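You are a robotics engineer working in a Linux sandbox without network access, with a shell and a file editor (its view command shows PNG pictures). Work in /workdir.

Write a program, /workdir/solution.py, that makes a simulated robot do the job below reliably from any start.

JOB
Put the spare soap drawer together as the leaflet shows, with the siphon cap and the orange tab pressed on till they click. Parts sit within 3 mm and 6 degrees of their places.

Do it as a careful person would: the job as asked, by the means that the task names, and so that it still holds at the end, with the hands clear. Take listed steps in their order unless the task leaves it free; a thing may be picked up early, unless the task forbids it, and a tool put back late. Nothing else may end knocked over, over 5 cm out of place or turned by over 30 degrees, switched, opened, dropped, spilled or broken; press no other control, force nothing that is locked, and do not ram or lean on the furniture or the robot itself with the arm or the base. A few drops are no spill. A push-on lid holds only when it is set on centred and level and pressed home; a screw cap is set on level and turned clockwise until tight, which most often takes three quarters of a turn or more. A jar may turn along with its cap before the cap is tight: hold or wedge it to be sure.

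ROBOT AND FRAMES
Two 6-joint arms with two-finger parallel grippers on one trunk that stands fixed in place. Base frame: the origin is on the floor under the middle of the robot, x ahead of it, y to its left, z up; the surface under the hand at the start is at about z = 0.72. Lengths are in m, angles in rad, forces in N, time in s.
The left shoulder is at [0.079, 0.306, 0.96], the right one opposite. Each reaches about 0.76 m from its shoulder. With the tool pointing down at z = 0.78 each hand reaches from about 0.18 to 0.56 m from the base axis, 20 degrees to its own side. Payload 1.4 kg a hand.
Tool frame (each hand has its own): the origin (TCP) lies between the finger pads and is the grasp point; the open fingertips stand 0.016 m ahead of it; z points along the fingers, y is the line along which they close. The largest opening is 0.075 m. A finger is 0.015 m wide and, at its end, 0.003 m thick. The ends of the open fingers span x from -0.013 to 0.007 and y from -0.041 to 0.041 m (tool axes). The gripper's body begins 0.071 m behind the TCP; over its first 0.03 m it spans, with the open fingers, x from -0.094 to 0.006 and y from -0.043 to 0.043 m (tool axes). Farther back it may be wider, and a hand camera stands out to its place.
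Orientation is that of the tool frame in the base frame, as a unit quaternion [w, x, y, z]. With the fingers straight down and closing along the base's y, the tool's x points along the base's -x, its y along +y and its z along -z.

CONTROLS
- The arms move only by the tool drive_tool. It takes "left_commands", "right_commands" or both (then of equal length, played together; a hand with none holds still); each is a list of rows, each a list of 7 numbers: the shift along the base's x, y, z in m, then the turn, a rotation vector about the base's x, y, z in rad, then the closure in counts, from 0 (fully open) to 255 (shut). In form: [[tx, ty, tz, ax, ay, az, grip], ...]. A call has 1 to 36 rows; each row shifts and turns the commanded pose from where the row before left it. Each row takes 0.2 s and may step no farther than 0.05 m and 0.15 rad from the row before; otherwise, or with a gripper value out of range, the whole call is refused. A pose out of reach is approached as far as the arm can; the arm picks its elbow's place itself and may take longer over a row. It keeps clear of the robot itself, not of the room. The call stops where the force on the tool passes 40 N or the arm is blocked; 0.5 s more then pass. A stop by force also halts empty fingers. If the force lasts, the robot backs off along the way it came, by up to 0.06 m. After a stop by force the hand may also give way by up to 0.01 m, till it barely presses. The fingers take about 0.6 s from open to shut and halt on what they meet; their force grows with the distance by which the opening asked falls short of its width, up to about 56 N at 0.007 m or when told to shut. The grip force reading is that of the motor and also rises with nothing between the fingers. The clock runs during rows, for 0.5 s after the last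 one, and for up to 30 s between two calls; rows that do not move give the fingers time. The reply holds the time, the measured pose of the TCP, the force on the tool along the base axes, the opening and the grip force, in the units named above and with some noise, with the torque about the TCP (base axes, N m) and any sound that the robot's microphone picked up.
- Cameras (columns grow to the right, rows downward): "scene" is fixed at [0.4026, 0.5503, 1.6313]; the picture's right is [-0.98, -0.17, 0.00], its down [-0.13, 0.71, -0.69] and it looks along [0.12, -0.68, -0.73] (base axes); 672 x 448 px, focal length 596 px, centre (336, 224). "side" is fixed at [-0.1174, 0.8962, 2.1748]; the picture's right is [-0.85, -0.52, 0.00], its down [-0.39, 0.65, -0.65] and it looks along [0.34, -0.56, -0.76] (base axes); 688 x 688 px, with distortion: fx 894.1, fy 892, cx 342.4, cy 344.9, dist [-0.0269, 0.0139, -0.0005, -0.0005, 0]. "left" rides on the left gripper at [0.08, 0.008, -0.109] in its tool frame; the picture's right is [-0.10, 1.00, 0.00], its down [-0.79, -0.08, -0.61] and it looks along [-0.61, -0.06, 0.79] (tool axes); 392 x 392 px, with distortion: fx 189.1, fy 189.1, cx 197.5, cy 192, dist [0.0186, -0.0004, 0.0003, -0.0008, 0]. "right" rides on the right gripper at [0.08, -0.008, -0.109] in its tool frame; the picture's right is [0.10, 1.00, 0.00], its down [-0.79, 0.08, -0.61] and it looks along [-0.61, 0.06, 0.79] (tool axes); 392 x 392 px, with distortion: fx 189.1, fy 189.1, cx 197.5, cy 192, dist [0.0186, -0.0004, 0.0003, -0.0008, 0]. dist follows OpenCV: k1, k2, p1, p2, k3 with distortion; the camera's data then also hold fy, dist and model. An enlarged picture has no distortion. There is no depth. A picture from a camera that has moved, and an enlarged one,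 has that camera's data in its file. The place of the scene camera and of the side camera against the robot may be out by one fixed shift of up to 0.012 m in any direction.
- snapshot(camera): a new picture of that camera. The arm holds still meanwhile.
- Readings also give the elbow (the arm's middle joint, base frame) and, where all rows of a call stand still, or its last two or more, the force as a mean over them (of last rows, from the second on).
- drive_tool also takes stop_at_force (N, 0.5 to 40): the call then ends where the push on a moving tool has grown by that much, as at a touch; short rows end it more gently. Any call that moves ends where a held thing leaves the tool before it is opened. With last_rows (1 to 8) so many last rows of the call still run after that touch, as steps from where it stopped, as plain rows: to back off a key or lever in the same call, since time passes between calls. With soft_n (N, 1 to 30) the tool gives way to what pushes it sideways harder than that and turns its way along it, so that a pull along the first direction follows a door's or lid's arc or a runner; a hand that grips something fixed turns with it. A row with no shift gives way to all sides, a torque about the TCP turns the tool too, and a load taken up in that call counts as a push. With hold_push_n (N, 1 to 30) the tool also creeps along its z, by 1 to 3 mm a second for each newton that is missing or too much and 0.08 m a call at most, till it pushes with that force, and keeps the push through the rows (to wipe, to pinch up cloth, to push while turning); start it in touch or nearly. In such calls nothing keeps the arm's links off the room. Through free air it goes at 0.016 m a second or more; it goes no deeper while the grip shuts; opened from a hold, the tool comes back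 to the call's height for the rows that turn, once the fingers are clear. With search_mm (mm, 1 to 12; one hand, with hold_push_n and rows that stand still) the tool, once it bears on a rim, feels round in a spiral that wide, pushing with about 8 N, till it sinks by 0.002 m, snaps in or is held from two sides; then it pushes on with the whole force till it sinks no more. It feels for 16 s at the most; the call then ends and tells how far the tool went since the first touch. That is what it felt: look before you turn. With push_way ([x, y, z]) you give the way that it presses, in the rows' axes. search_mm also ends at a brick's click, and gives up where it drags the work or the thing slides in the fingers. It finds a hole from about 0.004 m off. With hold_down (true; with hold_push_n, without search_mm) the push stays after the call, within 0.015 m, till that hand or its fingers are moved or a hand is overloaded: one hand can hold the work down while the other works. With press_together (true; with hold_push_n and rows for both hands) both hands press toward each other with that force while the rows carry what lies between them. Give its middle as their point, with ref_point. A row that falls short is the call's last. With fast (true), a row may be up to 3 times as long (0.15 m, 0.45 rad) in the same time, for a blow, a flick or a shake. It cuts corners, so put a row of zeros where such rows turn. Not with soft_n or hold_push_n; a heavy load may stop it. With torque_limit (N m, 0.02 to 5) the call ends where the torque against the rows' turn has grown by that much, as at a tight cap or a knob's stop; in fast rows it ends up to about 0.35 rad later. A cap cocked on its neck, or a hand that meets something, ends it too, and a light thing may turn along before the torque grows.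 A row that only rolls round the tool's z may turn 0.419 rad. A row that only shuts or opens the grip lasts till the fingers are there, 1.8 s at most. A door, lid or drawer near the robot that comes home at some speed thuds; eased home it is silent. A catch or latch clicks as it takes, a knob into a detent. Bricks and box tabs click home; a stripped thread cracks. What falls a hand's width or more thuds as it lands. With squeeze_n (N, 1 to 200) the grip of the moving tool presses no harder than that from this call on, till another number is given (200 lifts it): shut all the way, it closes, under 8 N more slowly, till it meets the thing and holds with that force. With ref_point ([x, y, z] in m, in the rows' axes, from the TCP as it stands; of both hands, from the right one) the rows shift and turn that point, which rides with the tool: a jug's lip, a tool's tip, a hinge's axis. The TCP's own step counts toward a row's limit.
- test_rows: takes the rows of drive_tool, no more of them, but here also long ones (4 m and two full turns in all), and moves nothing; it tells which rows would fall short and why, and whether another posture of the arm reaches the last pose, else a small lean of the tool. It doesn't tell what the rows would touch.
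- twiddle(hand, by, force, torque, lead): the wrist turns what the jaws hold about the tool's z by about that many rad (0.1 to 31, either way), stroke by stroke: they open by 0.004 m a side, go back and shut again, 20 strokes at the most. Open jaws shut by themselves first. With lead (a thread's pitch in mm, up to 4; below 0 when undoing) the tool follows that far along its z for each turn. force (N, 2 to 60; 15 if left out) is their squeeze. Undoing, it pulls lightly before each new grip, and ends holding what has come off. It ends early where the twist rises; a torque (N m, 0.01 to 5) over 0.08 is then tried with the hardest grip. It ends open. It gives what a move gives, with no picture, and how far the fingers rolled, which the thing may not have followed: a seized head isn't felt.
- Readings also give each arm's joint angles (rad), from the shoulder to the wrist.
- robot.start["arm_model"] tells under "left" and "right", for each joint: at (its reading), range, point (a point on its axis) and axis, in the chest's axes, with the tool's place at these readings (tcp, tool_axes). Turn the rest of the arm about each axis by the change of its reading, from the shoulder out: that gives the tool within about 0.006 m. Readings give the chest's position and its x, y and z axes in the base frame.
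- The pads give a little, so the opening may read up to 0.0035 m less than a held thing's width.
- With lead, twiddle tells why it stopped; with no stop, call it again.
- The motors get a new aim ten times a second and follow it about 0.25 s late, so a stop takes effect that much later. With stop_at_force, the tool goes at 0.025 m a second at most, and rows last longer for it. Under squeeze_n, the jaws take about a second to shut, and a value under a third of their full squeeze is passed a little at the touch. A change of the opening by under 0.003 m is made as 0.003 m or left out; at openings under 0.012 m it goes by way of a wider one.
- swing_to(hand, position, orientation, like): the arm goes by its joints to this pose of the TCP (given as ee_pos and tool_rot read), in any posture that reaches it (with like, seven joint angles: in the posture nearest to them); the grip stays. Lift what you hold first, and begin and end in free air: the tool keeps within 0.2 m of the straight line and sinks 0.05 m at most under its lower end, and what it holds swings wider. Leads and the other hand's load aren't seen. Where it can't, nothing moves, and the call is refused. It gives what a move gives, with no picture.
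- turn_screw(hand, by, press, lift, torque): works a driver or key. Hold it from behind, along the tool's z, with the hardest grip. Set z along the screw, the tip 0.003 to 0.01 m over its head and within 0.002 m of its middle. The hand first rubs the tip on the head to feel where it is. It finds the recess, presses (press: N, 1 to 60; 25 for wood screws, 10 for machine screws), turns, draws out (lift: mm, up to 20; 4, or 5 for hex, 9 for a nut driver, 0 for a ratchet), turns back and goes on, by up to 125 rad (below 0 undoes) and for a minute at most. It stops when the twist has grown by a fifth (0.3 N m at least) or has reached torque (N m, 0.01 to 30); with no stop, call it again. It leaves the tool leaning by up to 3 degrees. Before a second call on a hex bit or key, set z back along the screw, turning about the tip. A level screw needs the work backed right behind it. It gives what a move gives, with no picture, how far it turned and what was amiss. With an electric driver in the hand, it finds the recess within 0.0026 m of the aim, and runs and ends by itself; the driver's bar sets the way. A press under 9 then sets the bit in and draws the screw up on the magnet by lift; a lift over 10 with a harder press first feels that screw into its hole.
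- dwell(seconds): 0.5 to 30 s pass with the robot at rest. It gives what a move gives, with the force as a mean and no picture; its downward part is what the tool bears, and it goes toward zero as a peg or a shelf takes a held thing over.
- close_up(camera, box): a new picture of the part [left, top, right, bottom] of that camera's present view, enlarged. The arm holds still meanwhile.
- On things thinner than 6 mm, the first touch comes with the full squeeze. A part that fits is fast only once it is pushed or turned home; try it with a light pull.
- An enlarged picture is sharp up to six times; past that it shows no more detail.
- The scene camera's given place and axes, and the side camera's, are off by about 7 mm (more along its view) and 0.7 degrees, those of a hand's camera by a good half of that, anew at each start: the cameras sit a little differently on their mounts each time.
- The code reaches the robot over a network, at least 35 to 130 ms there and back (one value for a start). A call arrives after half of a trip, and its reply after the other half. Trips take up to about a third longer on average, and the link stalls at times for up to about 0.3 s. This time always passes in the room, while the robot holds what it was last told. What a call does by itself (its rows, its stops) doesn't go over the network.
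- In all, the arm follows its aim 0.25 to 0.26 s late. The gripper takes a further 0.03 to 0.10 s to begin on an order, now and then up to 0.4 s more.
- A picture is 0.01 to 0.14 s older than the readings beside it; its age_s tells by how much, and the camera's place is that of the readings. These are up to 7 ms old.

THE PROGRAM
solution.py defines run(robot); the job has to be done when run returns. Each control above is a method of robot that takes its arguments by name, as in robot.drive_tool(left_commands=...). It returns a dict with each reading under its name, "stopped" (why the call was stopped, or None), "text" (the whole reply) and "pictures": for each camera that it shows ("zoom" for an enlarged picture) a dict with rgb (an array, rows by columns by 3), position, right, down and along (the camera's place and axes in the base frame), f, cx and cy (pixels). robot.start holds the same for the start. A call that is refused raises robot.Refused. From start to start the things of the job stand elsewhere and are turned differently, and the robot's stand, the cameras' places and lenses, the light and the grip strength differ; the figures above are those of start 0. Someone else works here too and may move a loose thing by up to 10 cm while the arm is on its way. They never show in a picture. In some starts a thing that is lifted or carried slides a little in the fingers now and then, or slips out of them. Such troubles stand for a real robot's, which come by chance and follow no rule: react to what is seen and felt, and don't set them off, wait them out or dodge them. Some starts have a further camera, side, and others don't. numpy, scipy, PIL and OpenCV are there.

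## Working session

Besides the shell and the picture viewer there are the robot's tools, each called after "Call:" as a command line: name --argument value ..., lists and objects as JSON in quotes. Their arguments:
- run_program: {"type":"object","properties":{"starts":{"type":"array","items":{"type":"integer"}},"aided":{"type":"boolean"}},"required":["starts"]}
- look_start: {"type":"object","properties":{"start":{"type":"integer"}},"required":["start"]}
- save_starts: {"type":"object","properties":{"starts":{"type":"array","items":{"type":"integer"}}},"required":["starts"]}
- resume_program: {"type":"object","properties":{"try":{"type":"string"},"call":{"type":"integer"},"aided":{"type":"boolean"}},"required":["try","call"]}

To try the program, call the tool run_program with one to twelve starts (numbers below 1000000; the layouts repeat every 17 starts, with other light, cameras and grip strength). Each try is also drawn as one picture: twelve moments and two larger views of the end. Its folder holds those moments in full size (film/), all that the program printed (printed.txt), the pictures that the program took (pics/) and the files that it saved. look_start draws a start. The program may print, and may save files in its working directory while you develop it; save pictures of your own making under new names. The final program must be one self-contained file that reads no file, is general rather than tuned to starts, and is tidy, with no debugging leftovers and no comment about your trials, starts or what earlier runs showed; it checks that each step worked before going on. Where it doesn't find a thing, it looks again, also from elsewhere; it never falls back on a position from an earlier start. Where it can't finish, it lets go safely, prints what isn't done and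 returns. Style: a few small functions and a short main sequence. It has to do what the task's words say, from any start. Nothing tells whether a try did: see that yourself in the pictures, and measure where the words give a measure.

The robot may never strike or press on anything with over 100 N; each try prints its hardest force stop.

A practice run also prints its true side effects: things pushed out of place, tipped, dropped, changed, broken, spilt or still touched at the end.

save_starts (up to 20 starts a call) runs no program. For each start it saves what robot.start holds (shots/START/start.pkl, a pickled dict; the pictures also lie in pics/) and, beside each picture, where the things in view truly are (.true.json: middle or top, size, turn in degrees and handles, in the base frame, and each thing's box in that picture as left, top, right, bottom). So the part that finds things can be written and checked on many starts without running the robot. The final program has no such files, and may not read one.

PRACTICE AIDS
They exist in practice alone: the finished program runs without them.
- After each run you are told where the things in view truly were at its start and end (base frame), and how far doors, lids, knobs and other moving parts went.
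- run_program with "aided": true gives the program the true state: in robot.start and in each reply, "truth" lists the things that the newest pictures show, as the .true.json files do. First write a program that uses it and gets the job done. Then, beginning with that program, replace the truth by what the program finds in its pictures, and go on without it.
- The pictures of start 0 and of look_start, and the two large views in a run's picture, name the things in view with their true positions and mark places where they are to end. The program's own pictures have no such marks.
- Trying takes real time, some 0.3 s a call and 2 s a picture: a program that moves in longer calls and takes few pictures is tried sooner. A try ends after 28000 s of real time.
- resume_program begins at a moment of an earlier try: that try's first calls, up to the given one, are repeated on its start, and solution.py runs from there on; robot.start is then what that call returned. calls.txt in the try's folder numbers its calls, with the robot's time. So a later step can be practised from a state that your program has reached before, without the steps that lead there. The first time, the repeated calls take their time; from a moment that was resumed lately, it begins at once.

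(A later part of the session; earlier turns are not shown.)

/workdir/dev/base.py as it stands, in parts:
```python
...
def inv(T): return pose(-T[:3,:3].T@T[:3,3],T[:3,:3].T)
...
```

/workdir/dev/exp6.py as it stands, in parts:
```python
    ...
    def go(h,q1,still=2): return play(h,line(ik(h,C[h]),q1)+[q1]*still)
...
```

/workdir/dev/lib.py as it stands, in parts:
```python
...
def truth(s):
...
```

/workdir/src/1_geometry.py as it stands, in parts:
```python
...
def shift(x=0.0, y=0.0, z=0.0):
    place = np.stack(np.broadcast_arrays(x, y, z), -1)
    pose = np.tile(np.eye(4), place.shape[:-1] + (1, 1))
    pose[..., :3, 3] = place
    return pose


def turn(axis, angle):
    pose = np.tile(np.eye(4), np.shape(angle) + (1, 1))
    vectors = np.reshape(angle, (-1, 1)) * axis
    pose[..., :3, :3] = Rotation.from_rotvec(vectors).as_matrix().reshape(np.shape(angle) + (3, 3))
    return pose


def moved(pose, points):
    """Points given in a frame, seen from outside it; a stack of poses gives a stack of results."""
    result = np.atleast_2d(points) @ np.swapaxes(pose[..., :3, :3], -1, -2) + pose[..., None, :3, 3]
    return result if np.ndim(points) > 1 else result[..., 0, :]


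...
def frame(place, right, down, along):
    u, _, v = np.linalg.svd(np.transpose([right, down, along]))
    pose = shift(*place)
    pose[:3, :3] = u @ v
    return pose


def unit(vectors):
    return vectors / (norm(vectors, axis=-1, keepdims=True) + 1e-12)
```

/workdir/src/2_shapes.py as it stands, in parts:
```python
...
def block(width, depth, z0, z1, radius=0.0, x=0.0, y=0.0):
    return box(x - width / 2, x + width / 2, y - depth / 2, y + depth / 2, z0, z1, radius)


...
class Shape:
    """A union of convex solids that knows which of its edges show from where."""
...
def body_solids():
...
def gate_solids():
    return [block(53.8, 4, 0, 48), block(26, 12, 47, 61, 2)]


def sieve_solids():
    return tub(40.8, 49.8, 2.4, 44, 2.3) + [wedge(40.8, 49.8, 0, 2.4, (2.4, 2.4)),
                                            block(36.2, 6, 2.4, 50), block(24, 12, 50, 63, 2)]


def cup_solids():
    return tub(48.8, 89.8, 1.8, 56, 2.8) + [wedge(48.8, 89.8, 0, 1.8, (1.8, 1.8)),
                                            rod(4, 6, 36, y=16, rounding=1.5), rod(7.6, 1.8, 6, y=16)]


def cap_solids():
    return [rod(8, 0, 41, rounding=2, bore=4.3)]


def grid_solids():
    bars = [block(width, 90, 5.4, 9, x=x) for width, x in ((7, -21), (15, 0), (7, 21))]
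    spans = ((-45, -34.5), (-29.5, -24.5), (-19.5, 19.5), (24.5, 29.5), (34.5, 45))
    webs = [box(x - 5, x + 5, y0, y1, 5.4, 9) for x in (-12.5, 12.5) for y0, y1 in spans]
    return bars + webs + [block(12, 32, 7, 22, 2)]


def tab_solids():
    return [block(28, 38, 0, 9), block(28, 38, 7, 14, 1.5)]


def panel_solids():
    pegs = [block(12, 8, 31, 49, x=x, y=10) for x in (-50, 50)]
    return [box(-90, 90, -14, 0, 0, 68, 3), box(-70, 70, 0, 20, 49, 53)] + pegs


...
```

```bash
cd /workdir; cat >> src/3_vision.py <<'E'


TINTS = {"blue": (-0.33, 0.43, 0.36), "teal": (-0.52, -0.04, 0.36),
         "orange": (0.55, -0.64, 0.36), "plain": (0.01, -0.02, 0.22)}


def colour_map(view, colour):
    """How well each pixel fits a colour, given as log(red/green), log(blue/green), tolerance."""
    red, green, blue = np.log(view.image).transpose(2, 0, 1)
    u, v, tolerance = TINTS[colour]
    distance = np.hypot((red - green).clip(-0.6, 0.6) - u, (blue - green).clip(-0.7, 0.55) - v)
    return np.exp(-(distance / tolerance) ** 4)
E
cat > src/4_parts.py <<'E'
# ---------------------------------------------------------------- the parts

TOOL_DOWN = frame((0, 0, 0), -Y, -X, -Z)
PAD_SPOT = 9.0
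PAD = np.array([(x, 0, z) for x in (-4.5, -1.5, 1.5, 4.5) for z in np.arange(-7.5, 14, 3)])
Grasps = namedtuple("Grasps", "poses widths costs")


def grasps_on(faces, centre, weight):
    """Tool poses in a part's frame. A face is (closing axis, width, middle, span across, span up)."""
    rows = []
    for axis, width, middle, across, up in faces:
        side = np.linspace(*across, 1 + 2 * int(np.ptp(across) / 14 + 0.6))
        side = side.clip(across[0] + 4, across[1] - 4) if len(side) > 1 else [np.mean(across)]
        a, z, tilt, flip = (g.ravel() for g in np.meshgrid(
            side, np.arange(up[1], max(up[0], up[1] - 13), -2), np.arange(-180, 180, 3) * DEG, (0, np.pi)))
        spot = shift(middle, a, z) if axis is X else shift(a, middle, z)
        heading = turn(Z, flip + (0 if axis is X else np.pi / 2))
        poses = spot @ heading @ turn(X, tilt) @ TOOL_DOWN @ shift(z=-PAD_SPOT)
        pad = moved(poses, PAD)
        a, z = pad[..., 1 if axis is X else 0], pad[..., 2]
        touching = (a > across[0]) & (a < across[1]) & (z > up[0]) & (z < up[1])
        area = touching.sum(1).clip(0.1)
        lever = abs((a * touching).sum(1) / area - centre[1 if axis is X else 0])
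        costs = 12 / area + weight * lever / 30
        rows.append([v[area >= 4] for v in (poses, np.full(len(area), width), costs)])
    return Grasps(*map(np.concatenate, zip(*rows)))


class Part:
    """A part: its looks, grips and place. It enters `rise` above its place and may fall the last `fall`."""

    def __init__(self, name, solids, colour, faces, place, rise, fall, turns=2, weight=0.5,
                 rests=(np.eye(4),), base=None, clicks=False):
        self.name, self.shape, self.colour = name, Shape(solids), colour
        self.place, self.rise, self.fall, self.rests = shift(*place), rise, fall, rests
        self.symmetries = turn(Z, np.arange(turns) * 2 * np.pi / turns)
        self.base, self.clicks = base, clicks
        self.grasps = grasps_on(faces, self.shape.middle, weight)


BODY = Shape(body_solids())
FIXTURES = Shape([block(24, 70, 0, 16, x=-220, y=-170), block(120, 8, 0, 9, x=-290, y=-68),
                  block(120, 8, 0, 9, x=-290, y=-92), rod(3, 0, 12, 180, -170)])
GATE = Part("gate", gate_solids(), "blue", [(X, 26, 0, (-5, 5), (48, 60)), (Y, 12, 0, (-12, 12), (48, 60))],
            place=(-49.5, 20, 3), rise=47, fall=27)
SIEVE = Part("sieve", sieve_solids(), "plain",
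             [(X, 24, 0, (-5, 5), (51, 62)), (Y, 12, 0, (-11, 11), (51, 62))],
             place=(56, 66.5, 3), rise=47, fall=30)
CUP = Part("cup", cup_solids(), "teal", [(X, 48.8, 0, (-44, 44), (36, 56))],
           place=(6.5, -29.5, 3), rise=47, fall=27, turns=1)
CAP = Part("cap", cap_solids(), "blue", [(X, 16, 0, (-3, 3), (22, 39))],
           place=(0, 16, 6), rise=30, fall=18, turns=24, rests=(shift(0, 20.5, 8) @ turn(X, 90 * DEG),),
           base=CUP, clicks=True)
GRID = Part("grid", grid_solids(), "blue", [(X, 12, 0, (-15, 15), (9, 21)), (Y, 32, 0, (-5, 5), (9, 21))],
            place=(0, 0, 50.6), rise=5.4, fall=0, base=CUP)
TAB = Part("tab", tab_solids(), "orange", [(X, 28, 0, (-19, 19), (0, 13)), (Y, 38, 0, (-14, 14), (0, 13))],
           place=(6.5, 62, 50), rise=8, fall=3, clicks=True)
PANEL = Part("panel", panel_solids(), "plain", [(Y, 14, -7, (-63, 63), (53, 66))],
             place=(0, -95, 1), rise=19, fall=6, turns=1, weight=1.5)
PARTS = [GATE, SIEVE, CUP, CAP, GRID, TAB, PANEL]
E
cat > src/5_arm.py <<'E'
# ---------------------------------------------------------------- arms

LOW = np.array([-2.5, -1.5, 0.42, -1.535, -1.535, -2.059])
HIGH = np.array([2.5, 2.0, 3.0, 1.535, 1.535, 2.059])
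UPPER_ARM, FOREARM, ELBOW_KINK = 264.0, np.hypot(245, 60), np.arctan2(60, 245)
WRIST_TO_TOOL = shift(-44, 0, -166.3) @ np.diag([-1.0, 1, -1, 1])


def link_poses(joints):
    """Upper arm, forearm, wrist and tool in the frame of the shoulder's upright axis."""
    q = np.moveaxis(joints, -1, 0)
    upper = turn(Z, q[0]) @ shift(20) @ turn(Y, q[1])
    fore = upper @ shift(z=UPPER_ARM) @ turn(Y, q[2] - np.pi / 2)
    wrist = fore @ shift(245, 0, 60) @ turn(Y, q[3] - np.pi / 2)
    return upper, fore, wrist, wrist @ shift(z=-74) @ turn(X, q[4]) @ turn(Z, q[5]) @ WRIST_TO_TOOL


def forward(joints):
    return link_poses(joints)[3]


def inverse(poses):
    """Joint angles for tool poses in the shoulder frame; out of reach, the arm comes out straight."""
    wrist = poses @ inv(WRIST_TO_TOOL)
    x, y, z = np.moveaxis(wrist[..., :3, 3], -1, 0)
    swing = np.arctan2(y, x)
    cos, sin = np.cos(swing)[..., None], np.sin(swing)[..., None]
    ahead = cos * wrist[..., 0, :] + sin * wrist[..., 1, :]
    left = cos * wrist[..., 1, :] - sin * wrist[..., 0, :]
    pitch = np.arctan2(ahead[..., 2], wrist[..., 2, 2])
    out, up = np.hypot(x, y) - 20 + 74 * np.sin(pitch), z + 74 * np.cos(pitch)
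    bend = np.arccos(((out ** 2 + up ** 2 - UPPER_ARM ** 2 - FOREARM ** 2)
                      / (2 * UPPER_ARM * FOREARM)).clip(-1, 1))
    lean = np.arctan2(out, up) - np.arctan2(FOREARM * np.sin(bend), UPPER_ARM + FOREARM * np.cos(bend))
    elbow = bend + ELBOW_KINK
    return np.stack([swing, lean, elbow, (pitch - lean - elbow) % (2 * np.pi) - np.pi,
                     np.arcsin((-left[..., 2]).clip(-1, 1)), np.arctan2(left[..., 0], left[..., 1])], -1)


def jacobian(joints):
    return gap(forward(joints), forward(joints + 1e-4 * np.eye(6))).T / 1e-4


def strain(joints):
    """A cost that grows towards the joints' limits and is infinite just before them."""
    room = np.minimum(joints - LOW, HIGH - joints)
    return np.where(room.min(-1) > 0.06, ((0.45 - room).clip(0) ** 2).sum(-1) * 8, np.inf)


def camera_mount(side):
    return frame((80, 8 * side, -110), (-0.0967 * side, 0.9953, 0), (-0.7867, -0.0764 * side, -0.6126),
                 (-0.6097, -0.0598 * side, 0.7904))


@lru_cache(64)
def hand_hull(opening, side):
    """Points on the outside of the hand in the tool frame; all but the fingers have a margin."""
    points = []
    for z in (15.2, 9, 2, -5, -12, -21, -30, -40, -48, -55, -68):
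        x0, x1, inner, outer = (np.interp(z, FINGER[:, 0], column) for column in FINGER.T[1:])
        points += [(x, way * (opening / 2 + y), z) for x in np.linspace(x0, x1, 2 + int((x1 - x0) / 16))
                   for y in (inner + 1, outer) for way in (-1, 1)]
    points += [(x, y, z) for x in (-99, -45, 11) for y in np.linspace(-47, 47, 9) for z in (-65, -84)]
    points += [(-44 + 34 * np.cos(a), 34 * np.sin(a), z) for a in np.arange(8) * np.pi / 4 for z in (-120, -190)]
    points += [(x + 5, 0.1 * side * x + y, -107) for x in range(0, 80, 10) for y in (-6, 6)]
    cube = np.array([(x, y, z) for x in (-13, 0, 13) for y in (-13, 13) for z in (-25, -12, 1)])
    return np.vstack([points, moved(camera_mount(side), cube)])


class Arm:
    """One arm: its calibrated kinematics and a servo that makes up for the joints' friction."""

    def __init__(self, robot, name, origin):
        self.robot, self.name, self.side = robot, name, 1 if name == "left" else -1
        self.base = self.nominal_base = origin @ shift(60, 300 * self.side, 960)
        self.offsets, self.flange = np.zeros(6), np.eye(4)
        self.mount = camera_mount(self.side)

    def tool(self, joints=None):
        return self.base @ forward((self.joints if joints is None else joints) + self.offsets) @ self.flange

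    def solve(self, poses):
        return inverse(inv(self.base) @ poses @ inv(self.flange)) - self.offsets

    def strain(self, poses):
        joints = self.solve(poses)
        return np.maximum(strain(joints), strain(joints + self.offsets))
E
cat > src/7_plan.py <<'E'
# ---------------------------------------------------------------- planning

class Terrain:
    """A height map of everything that the hands have to stay above, grown by a margin."""

    CORNER, CELLS = np.array([-700, -700]), (1100, 1400)

    def __init__(self, things, origin, margin=3):
        self.heights = np.full(self.CELLS, -9, np.float32)
        self.heights[:-265 - self.CORNER[1]] = -150
        self.raise_to(block(840, 340, -9, 0, y=-60).corners)
        self.raise_to(moved(origin, box(-300, 150, -200, 200, 0, 1400).corners))
        for step in range(8):
            self.raise_to(box(-320, 320, 135 + 10 * step, 400, 0, 32 * (step + 1)).corners)
        for shape, pose in things:
            for solid in shape.solids:
                self.raise_to(moved(pose, solid.corners))
        disc = cv2.getStructuringElement(cv2.MORPH_ELLIPSE, (2 * margin + 1,) * 2)
        self.heights = cv2.dilate(self.heights, disc)

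    def raise_to(self, corners):
        cells = np.round(corners[:, :2] - self.CORNER).astype(np.int32)
        low, high = cells.min(0).clip(0), cells.max(0).clip(0) + 1
        patch = self.heights[low[1]:high[1], low[0]:high[0]]
        if patch.size:
            mask = cv2.fillConvexPoly(np.zeros(patch.shape, np.uint8), cv2.convexHull(cells - low), 1) > 0
            patch[mask] = np.maximum(patch[mask], corners[:, 2].max())

    def under(self, points):
        cells = (points[..., :2] - self.CORNER + 0.5).astype(int).clip(0, np.array(self.CELLS[::-1]) - 1)
        return self.heights[cells[..., 1], cells[..., 0]]

    def clearance(self, poses, points):
        """For each pose, how far the lowest of the points stays above the terrain."""
        chunks = (moved(poses[k:k + 2000], points) for k in range(0, len(poses) + 1, 2000))
        return np.concatenate([(spots[..., 2] - self.under(spots)).min(-1) for spots in chunks])


JAW_ROOM = 14.0
REGRASP_COST = 4.0
Step = namedtuple("Step", "arm grasp width target final cost")


def reach_costs(arm, terrain, tools, openings, lift):
    """How awkward it is to put the tool at these poses and to lift it from there; inf where it cannot."""
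    costs = np.maximum(arm.strain(tools), arm.strain(shift(z=lift) @ tools))
    openings = np.broadcast_to(openings, costs.shape)
    for opening in np.unique(openings):
        chosen = np.isfinite(costs) & (openings == opening)
        room = terrain.clearance(tools[chosen], hand_hull(opening, arm.side))
        costs[chosen] += np.where(room > 1.2, 3 / room.clip(1.2, 8) ** 1.5, np.inf)
    return costs + 0.5 * (1 + tools[..., 2, 2])


def seat_costs(arm, terrain, part, goal, grasps):
    """The cost of ending each grasp with the part at its place, and the pose in which to let go."""
    falls = np.linspace(0, part.fall, 1 + int(part.fall / 3))
    targets = (shift(z=falls)[:, None] @ goal @ part.symmetries).reshape(-1, 4, 4)
    costs = reach_costs(arm, terrain, targets[:, None] @ grasps.poses, grasps.widths + 7, part.rise + 10)
    costs += np.repeat(falls / 15, len(part.symmetries))[:, None]
    return costs.min(0), targets[costs.argmin(0)]


def pick_costs(arm, terrain, part, poses, grasps):
    """The cost of each grasp on the part standing at each of the poses."""
    tools = poses[:, None] @ grasps.poses
    return reach_costs(arm, terrain, tools, grasps.widths + JAW_ROOM, 35) + grasps.costs


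def some(grasps, chosen):
    return Grasps(*(field[chosen] for field in grasps))


def varied(grasps, costs):
    """The cheapest grasp of each kind of approach."""
    order = np.argsort(costs)[:np.isfinite(costs).sum()]
    kinds = np.round(grasps.poses[order, :3, 1:3] * 5).reshape(-1, 6)
    return order[np.unique(kinds, axis=0, return_index=True)[1]]


def free_spots(terrain, part, count, rng):
    """Poses in which the part can be set down on the board with room around it."""
    spots = shift(rng.uniform(-400, 400, 8 * count), rng.uniform(-215, 90, 8 * count))
    spots = spots @ turn(Z, rng.uniform(-np.pi, np.pi, 8 * count)) @ part.rests[0]
    inside, rim = (moved(spots, part.shape.points[::5] + grow * unit(part.shape.points[::5] - part.shape.middle))
                   for grow in (0, 12))
    return spots[(terrain.under(inside).min(1) == 0) & (terrain.under(rim).max(1) == 0)][:count]


def plan_step(arms, terrain, around, part, pose, goal, rng):
    """The next pick and place: straight to the goal or, where that is awkward, to a spot on the board.

    `terrain` leaves the part out and `around` includes it where it stands."""
    own = part.own_fit()
    grasps = some(part.grasps, own)
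    picks = [pick_costs(arm, around, part, pose[None], grasps)[0] for arm in arms]
    seats = [seat_costs(arm, terrain, part, goal, grasps) for arm in arms]
    steps = []
    for arm, pick, (seat, targets) in zip(arms, picks, seats):
        k = np.argmin(pick + seat)
        steps.append(Step(arm, grasps.poses[k], grasps.widths[k], targets[k], True, pick[k] + seat[k]))
    print('   ', part.name, [np.isfinite(p).sum() for p in picks], [np.isfinite(s[0]).sum() for s in seats], [round(s.cost,1) for s in steps])
    return min(steps, key=lambda step: step.cost)
E
cat > /tmp/a.py <<'E'
exec(open('/workdir/dev/lib.py').read())
Part.own_fit=lambda s: s.grasps.poses[:,2,2]<.4
print([len(p.grasps.costs) for p in PARTS])
for s in range(17):
    B,P,_=truth(s);arms=[Arm(None,h,inv(B)) for h in('left','right')];print(s);t=time.time()
    poses={p:P[p.name] for p in PARTS if p.name in P}
    if CAP in poses:
        T=poses[CAP];x=unit(np.cross(Z,T[:3,2]));poses[CAP]=frame(T[:3,3],x,np.cross(T[:3,2],x),T[:3,2])
    for p in PARTS:
        if p not in poses: continue
        th=[(BODY,np.eye(4)),(FIXTURES,np.eye(4))]+[(q.shape,T) for q,T in poses.items() if q is not p]
        goal=(p.base.place if p.base else np.eye(4))@p.place
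        st=plan_step(arms,Terrain(th,inv(B)),Terrain(th+[(p.shape,poses[p])],inv(B)),p,poses[p],goal,None)
        poses[p]=goal
    print(time.time()-t)
E
python3 /tmp/a.py | sed 's/np.int64//g;s/np.float64//g;s/[()]//g' | paste - - - - - - - - - | sed 's/  */ /g'
```

```text
[11520, 11520, 21840, 5022, 11520, 20160, 31920]	0	 gate [1101, 816] [2, 762] [inf, 2.0]	 sieve [315, 66] [0, 392] [inf, 2.4]	 cup [0, 1810] [168, 1944] [inf, 1.9]	 cap [0, 0] [24, 978] [inf, inf]	 grid [0, 791] [24, 2616] [inf, 2.0]	 tab [0, 594] [0, 396] [inf, 2.3]	 panel [437, 0] [48, 6305] [inf, inf]
7.505465269088745	1	 gate [1208, 16] [356, 58] [2.7, inf]	 sieve [372, 24] [0, 0] [inf, inf]	 cup [1255, 2147] [867, 859] [2.2, 2.1]	 cap [99, 165] [276, 228] [inf, 5.8]	 grid [0, 537] [484, 540] [inf, 2.3]	 tab [17, 994] [0, 0] [inf, inf]	 panel [1245, 392] [2038, 330] [2.1, 2.6]
6.264482498168945	2	 gate [1340, 268] [516, 912] [2.6, 2.5]	 sieve [84, 0] [0, 1322] [inf, inf]	 cup [0, 5926] [1393, 1777] [inf, 1.9]	 cap [0, 0] [477, 744] [inf, inf]	 grid [0, 692] [884, 1818] [inf, 2.1]	 tab [696, 1132] [54, 512] [2.8, 2.6]	 panel [532, 255] [4640, 3100] [inf, 2.1]
8.449415683746338	3	 gate [1224, 615] [3174, 1108] [1.1, 1.2]	 sieve [1250, 48] [472, 1170] [inf, 2.7]	 cup [1306, 5740] [1963, 1982] [inf, 2.1]	 cap [0, 0] [1032, 1056] [inf, inf]	 grid [15, 691] [2044, 2536] [2.8, 2.0]	 tab [748, 1003] [836, 646] [2.3, 2.3]	 panel [2894, 96] [3620, 4449] [1.5, inf]
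10.551848888397217	4	 gate [1250, 30] [2712, 228] [1.1, 2.7]	 sieve [2107, 0] [824, 140] [3.5, inf]	 cup [3, 4816] [2206, 1207] [4.8, 2.1]	 cap [0, 0] [1302, 417] [inf, inf]	 grid [23, 558] [2600, 930] [3.5, 2.4]	 tab [49, 149] [1126, 0] [2.2, inf]	 panel [2325, 0] [5468, 2256] [1.5, inf]
9.448217630386353	5	 gate [1242, 634] [284, 300] [3.7, inf]	 sieve [810, 123] [0, 18] [inf, 5.5]	 cup [1647, 5000] [430, 1183] [2.5, inf]	 cap [0, 0] [186, 372] [inf, inf]	 grid [0, 786] [348, 750] [inf, 2.4]	 tab [0, 74] [0, 0] [inf, inf]	 panel [2409, 0] [1308, 0] [2.2, inf]
6.5887227058410645	6	 gate [1406, 1006] [864, 1440] [2.4, 1.3]	 sieve [797, 48] [138, 2702] [3.6, 2.4]	 cup [0, 5895] [1624, 2181] [inf, 1.8]	 cap [0, 0] [723, 1266] [inf, inf]	 grid [2, 742] [1900, 2306] [3.5, 1.8]	 tab [751, 1132] [196, 1502] [inf, 2.6]	 panel [1741, 0] [3847, 4159] [4.7, inf]
9.935624122619629	7	 gate [1357, 348] [444, 212] [2.4, inf]	 sieve [2075, 459] [68, 56] [4.4, 4.7]	 cup [69, 3837] [1428, 1009] [2.8, 2.1]	 cap [0, 0] [642, 354] [inf, inf]	 grid [425, 867] [1278, 700] [2.2, 2.6]	 tab [0, 342] [132, 0] [inf, inf]	 panel [1578, 0] [3477, 2658] [5.1, inf]
7.412832021713257	8	 gate [1318, 528] [438, 526] [2.6, 2.6]	 sieve [506, 0] [0, 286] [inf, inf]	 cup [0, 2743] [1021, 1556] [inf, inf]	 cap [0, 357] [351, 654] [inf, 3.2]	 grid [0, 691] [688, 1856] [inf, 2.2]	 tab [862, 853] [0, 192] [inf, 2.4]	 panel [473, 0] [2823, 4196] [inf, inf]
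7.381449222564697	9	 gate [1330, 52] [776, 524] [2.4, 2.7]	 sieve [1262, 78] [190, 464] [2.7, 2.5]	 cup [0, 1804] [1760, 1447] [inf, inf]	 cap [0, 0] [732, 555] [inf, inf]	 grid [9, 706] [2178, 1416] [3.2, 2.2]	 tab [771, 801] [276, 128] [2.4, 2.5]	 panel [2089, 0] [5384, 2631] [1.7, inf]
11.693562269210815	10	 gate [1319, 208] [2134, 1352] [2.3, 2.4]	 sieve [2162, 111] [246, 2460] [3.2, 4.7]	 cup [690, 2628] [1851, 2136] [inf, inf]	 cap [0, 0] [894, 1248] [inf, inf]	 grid [0, 676] [2434, 2230] [inf, 1.9]	 tab [593, 1081] [340, 1036] [inf, 2.2]	 panel [2693, 0] [5457, 3490] [1.6, inf]
14.285569667816162	11	 gate [1158, 640] [192, 694] [3.8, 2.0]	 sieve [48, 0] [0, 356] [inf, inf]	 cup [0, 2285] [433, 1720] [inf, 1.9]	 cap [0, 0] [102, 825] [inf, inf]	 grid [0, 521] [318, 2312] [inf, 2.1]	 tab [0, 891] [0, 300] [inf, 2.4]	 panel [0, 46] [232, 4891] [inf, 2.9]
8.21913456916809	12	 gate [1290, 413] [3126, 614] [1.2, 2.0]	 sieve [1366, 358] [308, 380] [2.7, 4.7]	 cup [704, 1874] [1920, 1647] [inf, inf]	 cap [0, 0] [942, 744] [inf, inf]	 grid [0, 680] [2322, 1882] [inf, 2.1]	 tab [987, 874] [598, 220] [2.6, 2.8]	 panel [2802, 0] [4391, 3443] [1.5, inf]
9.889009952545166	13	 gate [1082, 368] [96, 466] [inf, 3.3]	 sieve [893, 792] [0, 272] [inf, 2.6]	 cup [472, 6628] [683, 1468] [2.1, 2.3]	 cap [0, 0] [186, 591] [inf, inf]	 grid [0, 516] [414, 1750] [inf, 2.2]	 tab [624, 901] [0, 132] [inf, 2.5]	 panel [1014, 52] [265, 3484] [2.6, inf]
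8.878888368606567	14	 gate [1038, 751] [12, 480] [inf, 2.4]	 sieve [938, 1983] [0, 248] [inf, 2.7]	 cup [0, 1662] [122, 1615] [inf, 1.9]	 cap [0, 0] [33, 636] [inf, inf]	 grid [0, 141] [6, 1036] [inf, 2.2]	 tab [0, 1412] [0, 172] [inf, 2.4]	 panel [1171, 382] [312, 5886] [inf, 2.3]
6.435221433639526	15	 gate [1342, 142] [2474, 574] [1.0, 2.4]	 sieve [1311, 0] [886, 320] [1.8, inf]	 cup [1942, 5037] [2236, 1711] [inf, 1.9]	 cap [0, 0] [1248, 723] [inf, inf]	 grid [0, 300] [2060, 2080] [inf, 2.5]	 tab [102, 813] [1174, 244] [2.4, 2.4]	 panel [2882, 0] [3762, 4726] [1.4, inf]
10.631795883178711	16	 gate [1225, 45] [2352, 808] [1.6, 2.7]	 sieve [1940, 0] [314, 1160] [2.4, inf]	 cup [0, 3867] [2019, 1669] [inf, 1.9]	 cap [0, 0] [1137, 681] [inf, inf]	 grid [0, 841] [2474, 1712] [inf, 2.1]	 tab [833, 874] [454, 468] [inf, 4.2]	 panel [1275, 130] [5947, 2907] [2.6, 3.7]
12.245180368423462								
```

```bash
cd /workdir && ls -la . src dev && cat build.sh && cat src/1_geometry.py src/2_shapes.py
```

```text
.:
total 2652
drwxr-xr-x  8 agent agent    4096 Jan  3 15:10 .
drwxr-xr-x 22 root  root     4096 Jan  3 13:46 ..
-rwxr-xr-x  1 agent agent     181 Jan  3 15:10 build.sh
drwxr-xr-x  2 agent agent    4096 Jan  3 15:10 dev
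-rw-r--r--  1 agent agent    1041 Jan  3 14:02 kin0.py
-rw-r--r--  1 agent agent  610124 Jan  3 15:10 m1.png
-rw-r--r--  1 agent agent   30048 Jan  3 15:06 m2.png
-rw-r--r--  1 agent agent 2012061 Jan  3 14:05 m3.png
drwxr-xr-x  2 agent agent    4096 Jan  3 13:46 pics
drwxr-xr-x 20 agent agent    4096 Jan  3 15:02 runs
drwxr-xr-x 19 agent agent    4096 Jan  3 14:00 shots
-rw-r--r--  1 agent agent     473 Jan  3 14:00 showtruth.py
-rw-r--r--  1 agent agent    4951 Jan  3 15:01 solution.py
drwxr-xr-x  2 agent agent    4096 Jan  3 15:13 src
drwxr-xr-x  3 agent agent    4096 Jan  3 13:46 start0

dev:
total 95996
drwxr-xr-x 2 agent agent     4096 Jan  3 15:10 .
drwxr-xr-x 8 agent agent     4096 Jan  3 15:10 ..
-rw-r--r-- 1 agent agent     1471 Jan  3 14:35 arm1.py
-rw-r--r-- 1 agent agent      621 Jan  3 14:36 arm2.py
-rw-r--r-- 1 agent agent   279707 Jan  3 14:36 arm3.pkl
-rw-r--r-- 1 agent agent     2111 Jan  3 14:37 arm3.py
-rw-r--r-- 1 agent agent     1400 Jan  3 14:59 arm4.py
-rw-r--r-- 1 agent agent      866 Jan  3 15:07 arm5.py
-rw-r--r-- 1 agent agent   279943 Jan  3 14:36 arm9.pkl
-rw-r--r-- 1 agent agent     2811 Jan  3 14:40 base.py
-rw-r--r-- 1 agent agent     9789 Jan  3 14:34 cad.py
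-rw-r--r-- 1 agent agent      558 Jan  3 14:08 calib0.py
-rw-r--r-- 1 agent agent      958 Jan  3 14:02 exp1.py
-rw-r--r-- 1 agent agent      974 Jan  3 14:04 exp2.py
-rw-r--r-- 1 agent agent     1839 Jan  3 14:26 exp3.py
-rw-r--r-- 1 agent agent     1797 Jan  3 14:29 exp4.py
-rw-r--r-- 1 agent agent     2075 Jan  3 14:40 exp5.py
-rw-r--r-- 1 agent agent     2140 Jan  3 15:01 exp6.py
-rw-r--r-- 1 agent agent     1447 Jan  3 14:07 fit_body.py
-rw-r--r-- 1 agent agent     2600 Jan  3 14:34 fit_finger.py
-rw-r--r-- 1 agent agent     1031 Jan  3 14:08 fit_parts.py
-rw-r--r-- 1 agent agent     1780 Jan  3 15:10 lib.py
-rw-r--r-- 1 agent agent 97626429 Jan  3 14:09 parts0.pkl
-rw-r--r-- 1 agent agent     1705 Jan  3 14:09 shapes0.py
-rw-r--r-- 1 agent agent     1086 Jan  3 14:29 ut.py
-rw-r--r-- 1 agent agent     1524 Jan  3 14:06 zl.py

src:
total 52
drwxr-xr-x 2 agent agent 4096 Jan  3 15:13 .
drwxr-xr-x 8 agent agent 4096 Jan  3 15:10 ..
-rw-r--r-- 1 agent agent 2250 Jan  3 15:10 1_geometry.py
-rw-r--r-- 1 agent agent 7961 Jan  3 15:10 2_shapes.py
-rw-r--r-- 1 agent agent 8385 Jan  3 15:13 3_vision.py
-rw-r--r-- 1 agent agent 3581 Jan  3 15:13 4_parts.py
-rw-r--r-- 1 agent agent 4171 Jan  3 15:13 5_arm.py
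-rw-r--r-- 1 agent agent 5152 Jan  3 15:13 7_plan.py
#!/bin/bash
cd /workdir; python3 - "$@" <<'P'
import glob,sys
fs=sorted(glob.glob('src/*.py'))+sys.argv[1:]
open('solution.py','w').write('\n\n'.join(open(f).read() for f in fs))
P
"""Puts the spare soap drawer together: gate, sieve, cup, siphon cap, grid, tab, front panel.

Lengths are in mm and poses are 4x4 matrices. The world frame is that of the drawer body
as first seen: origin under its middle, x to its right, y towards its back, z up.
"""
from collections import namedtuple
from functools import lru_cache

import cv2
import numpy as np
from numpy.lib.stride_tricks import sliding_window_view
from numpy.linalg import inv, norm
from scipy.optimize import least_squares
from scipy.spatial.transform import Rotation

X, Y, Z = AXES = np.eye(3)
DEG = np.pi / 180
BOARD_TOP = 729.0


class Trouble(Exception):
    """A step did not work out."""


# ---------------------------------------------------------------- poses

def shift(x=0.0, y=0.0, z=0.0):
    place = np.stack(np.broadcast_arrays(x, y, z), -1)
    pose = np.tile(np.eye(4), place.shape[:-1] + (1, 1))
    pose[..., :3, 3] = place
    return pose


def turn(axis, angle):
    pose = np.tile(np.eye(4), np.shape(angle) + (1, 1))
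    vectors = np.reshape(angle, (-1, 1)) * axis
    pose[..., :3, :3] = Rotation.from_rotvec(vectors).as_matrix().reshape(np.shape(angle) + (3, 3))
    return pose


def moved(pose, points):
    """Points given in a frame, seen from outside it; a stack of poses gives a stack of results."""
    result = np.atleast_2d(points) @ np.swapaxes(pose[..., :3, :3], -1, -2) + pose[..., None, :3, 3]
    return result if np.ndim(points) > 1 else result[..., 0, :]


def nudged(pose, twist):
    """The pose shifted by twist[:3] and turned about its own origin by twist[3:]."""
    result = shift(*(pose[:3, 3] + twist[:3]))
    result[:3, :3] = Rotation.from_rotvec(twist[3:]).as_matrix() @ pose[:3, :3]
    return result


def gap(start, end):
    """The twist that nudges start onto end."""
    rotation = Rotation.from_matrix(end[..., :3, :3] @ np.swapaxes(start[..., :3, :3], -1, -2))
    return np.concatenate([end[..., :3, 3] - start[..., :3, 3], rotation.as_rotvec()], -1)


def frame(place, right, down, along):
    u, _, v = np.linalg.svd(np.transpose([right, down, along]))
    pose = shift(*place)
    pose[:3, :3] = u @ v
    return pose


def unit(vectors):
    return vectors / (norm(vectors, axis=-1, keepdims=True) + 1e-12)
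# ---------------------------------------------------------------- shapes

Solid = namedtuple("Solid", "edges planes corners")
SAMPLE_STEP = 2.0


def edge(start, end, face_a, face_b, radius=0.0):
    """Samples of an edge, each: point, direction, normals of its two faces, rounding radius."""
    count = max(1, int(norm(end - start) / SAMPLE_STEP + 0.37))
    points = start + np.outer((np.arange(count) + 0.5) / count, end - start)
    return np.c_[points, np.tile(np.r_[unit(end - start), face_a, face_b, radius], (count, 1))]


def frustum(low, high, radius=0.0, ends=(True, True)):
    """The solid between two level rectangles, each given as (z, x0, x1, y0, y1)."""
    inset = radius * np.array([[1, 1, -1, 1, -1], [-1, 1, -1, 1, -1]])
    lo, hi = (np.array([[r[i], r[j], r[0]] for i, j in ((2, 4), (1, 4), (1, 3), (2, 3))])
              for r in np.array([low, high], float) + inset)
    sides = unit(np.cross(np.roll(lo, -1, 0) - lo, hi - lo))
    edges = [edge(lo[i], hi[i], sides[i], sides[i - 1], radius) for i in range(4)]
    for ring, face, wanted in zip((lo, hi), (-Z, Z), ends):
        edges += [edge(ring[i], ring[(i + 1) % 4], sides[i], face, radius) for i in range(4) if wanted]
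    normals, corners = np.vstack([sides, sides, Z, -Z]), np.vstack([lo, hi])
    planes = np.c_[normals, (corners @ normals.T).max(0) + 0.7 * radius]
    return Solid(np.vstack(edges), planes, corners + radius * np.sign(corners - corners.mean(0)))


def box(x0, x1, y0, y1, z0, z1, radius=0.0):
    return frustum((z0, x0, x1, y0, y1), (z1, x0, x1, y0, y1), radius)


def block(width, depth, z0, z1, radius=0.0, x=0.0, y=0.0):
    return box(x - width / 2, x + width / 2, y - depth / 2, y + depth / 2, z0, z1, radius)


def wedge(width, depth, z0, z1, flare, x=0.0, y=0.0, ends=(True, True)):
    """A block whose lower end is smaller by flare = (in x, in y) on each side."""
    top = np.array([z1, x - width / 2, x + width / 2, y - depth / 2, y + depth / 2])
    return frustum(top + [z0 - z1, flare[0], -flare[0], flare[1], -flare[1]], top, ends=ends)


def tub(width, depth, z0, z1, wall):
    x, y = (width - wall) / 2, (depth - wall) / 2
    return ([block(wall, depth, z0, z1, x=side * x) for side in (-1, 1)]
            + [block(width - 2 * wall, wall, z0, z1, y=side * y) for side in (-1, 1)])


def rod(radius, z0, z1, x=0.0, y=0.0, rounding=0.0, bore=0.0):
    """An upright cylinder, with a rounded top and a bore from below if asked."""
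    angles = np.arange(24) * np.pi / 12
    out, one = np.c_[np.cos(angles), np.sin(angles), 0 * angles], np.ones((24, 1))
    foot, head = np.array([x, y, z0], float), np.array([x, y, z1 - rounding], float)
    edges = [edge(foot, head, a, b, radius) for a in (X, -X) for b in (Y, -Y)]
    rings = [(foot, radius, -Z, 1, 0), (head, radius - rounding, Z, 1, rounding)]
    for centre, size, face, side, soft in rings + [(foot, bore, -Z, -1, 0)] * (bore > 0):
        edges.append(np.c_[centre + size * out, np.cross(Z, out), one * face, side * out, one * soft])
    normals = np.vstack([out[::3], Z, -Z])
    limits = np.r_[out[::3] @ foot + 0.9 * radius, z1 - 0.3 * rounding, -z0]
    corners = np.vstack([foot + radius * out[::3], head + rounding * Z + radius * out[::3]])
    return Solid(np.vstack(edges), np.c_[normals, limits], corners)


class Shape:
    """A union of convex solids that knows which of its edges show from where."""

    def __init__(self, solids):
        self.solids = solids
        self.planes = np.array([solid.planes for solid in solids])
        self.corners = np.vstack([solid.corners for solid in solids])
        self.middle = (self.corners.min(0) + self.corners.max(0)) / 2
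        self.size = norm(np.ptp(self.corners, axis=0))
        edges = np.vstack([solid.edges[~self.buried(solid.edges, k)] for k, solid in enumerate(solids)])
        self.points, self.ways, self.face_a, self.face_b, self.radii = np.split(edges, [3, 6, 9, 12], 1)

    def buried(self, edges, owner):
        """Which edge samples vanish in a joint with another solid."""
        others = np.delete(self.planes, owner, 0)
        a, b = edges[:, 6:9], edges[:, 9:12]
        surface = edges[:, :3] + 0.75 * edges[:, 12:] * (a + b)
        probes = np.array([surface + 0.05 * way for way in (a - b, b - a, a + b)])
        return (np.einsum("pnk,sfk->pnsf", probes, others[..., :3]) < others[..., 3]).all(3).any((0, 2))

    def hides(self, points, eye):
        at_points = np.tensordot(points, self.planes[..., :3], (1, 2)) - self.planes[..., 3]
        fall = at_points - (self.planes[..., :3] @ eye - self.planes[..., 3]) + 1e-9
        crossing = at_points / fall
        enter, leave = np.where(fall > 0, crossing, 0).max(2), np.where(fall < 0, crossing, 1).min(2)
        return (enter.clip(0) < leave.clip(None, 1)).any(1)

    def outline(self, eye, stride=1):
        """Visible edge points, their directions, and points on the surface just inside them."""
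        points, ways, a, b, radii = (v[::stride] for v in (self.points, self.ways, self.face_a,
                                                           self.face_b, self.radii))
        sight, sine = unit(eye - points), radii / norm(eye - points, axis=1, keepdims=True)
        out = unit(np.cross(ways, sight))
        out *= np.where((out * (a + b)).sum(1, keepdims=True) < 0, -1, 1)
        facing_a, facing_b = (a * sight).sum(1), (b * sight).sum(1)
        points = points + radii * (out * np.sqrt(1 - sine.clip(0, 1) ** 2) + sine * sight)
        shown = np.where(radii[:, 0] > 0, facing_a * facing_b < 0, np.maximum(facing_a, facing_b) > 0.03)
        shown[shown] = ~self.hides((points + 0.2 * (a + b))[shown], eye)
        return points[shown], ways[shown], (points - 2.5 * out)[shown]


def body_solids():
    walls = [(-80, -77, -75, 95), (77, 80, -75, 95), (-77, 77, 92, 95), (-22, -18.5, -75, 92),
             (31.5, 35, -75, 92), (-18.5, 31.5, 16, 92), (35, 77, 38, 41), (-80, 80, -95, -89.3),
             (-80, 80, -80.7, -75), (-80, -56.3, -89.3, -80.7), (-43.7, 43.7, -89.3, -80.7),
             (56.3, 80, -89.3, -80.7)]
    ribs = [block(4, 3, 3, 48, x=x, y=y) for x in (-75, -24) for y in (16.15, 23.85)]
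    stub = wedge(8, 14, 50, 58, (-1.25, -1.25), 6.5, 62)
    return [box(*wall, 0.7, 50) for wall in walls] + ribs + [stub, box(-77, 77, -75, 92, 0.7, 3)]


def gate_solids():
    return [block(53.8, 4, 0, 48), block(26, 12, 47, 61, 2)]


def sieve_solids():
    return tub(40.8, 49.8, 2.4, 44, 2.3) + [wedge(40.8, 49.8, 0, 2.4, (2.4, 2.4)),
                                            block(36.2, 6, 2.4, 50), block(24, 12, 50, 63, 2)]


def cup_solids():
    return tub(48.8, 89.8, 1.8, 56, 2.8) + [wedge(48.8, 89.8, 0, 1.8, (1.8, 1.8)),
                                            rod(4, 6, 36, y=16, rounding=1.5), rod(7.6, 1.8, 6, y=16)]


def cap_solids():
    return [rod(8, 0, 41, rounding=2, bore=4.3)]


def grid_solids():
    bars = [block(width, 90, 5.4, 9, x=x) for width, x in ((7, -21), (15, 0), (7, 21))]
    spans = ((-45, -34.5), (-29.5, -24.5), (-19.5, 19.5), (24.5, 29.5), (34.5, 45))
    webs = [box(x - 5, x + 5, y0, y1, 5.4, 9) for x in (-12.5, 12.5) for y0, y1 in spans]
    return bars + webs + [block(12, 32, 7, 22, 2)]


def tab_solids():
    return [block(28, 38, 0, 9), block(28, 38, 7, 14, 1.5)]


def panel_solids():
    pegs = [block(12, 8, 31, 49, x=x, y=10) for x in (-50, 50)]
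    return [box(-90, 90, -14, 0, 0, 68, 3), box(-70, 70, 0, 20, 49, 53)] + pegs


FINGER = np.array([(-55, -95, 6.6, 3.4, 25.1), (-40, -54.8, 6.1, 2.7, 19.5),
                   (-11.7, -28.7, 6.3, 0.7, 7.3), (15.2, -6, 5.6, 0, 3)])


@lru_cache(64)
def fingers(opening):
    """Both fingers in the tool frame. FINGER lists cross sections: z, x0, x1, inner y, outer y."""
    one = FINGER + [0, 0, 0, opening / 2, opening / 2]
    other = one[:, [0, 1, 2, 4, 3]] * [1, 1, 1, -1, -1]
    return Shape([frustum(f[k], f[k + 1], ends=(False, k == 2)) for f in (one, other) for k in range(3)])
```

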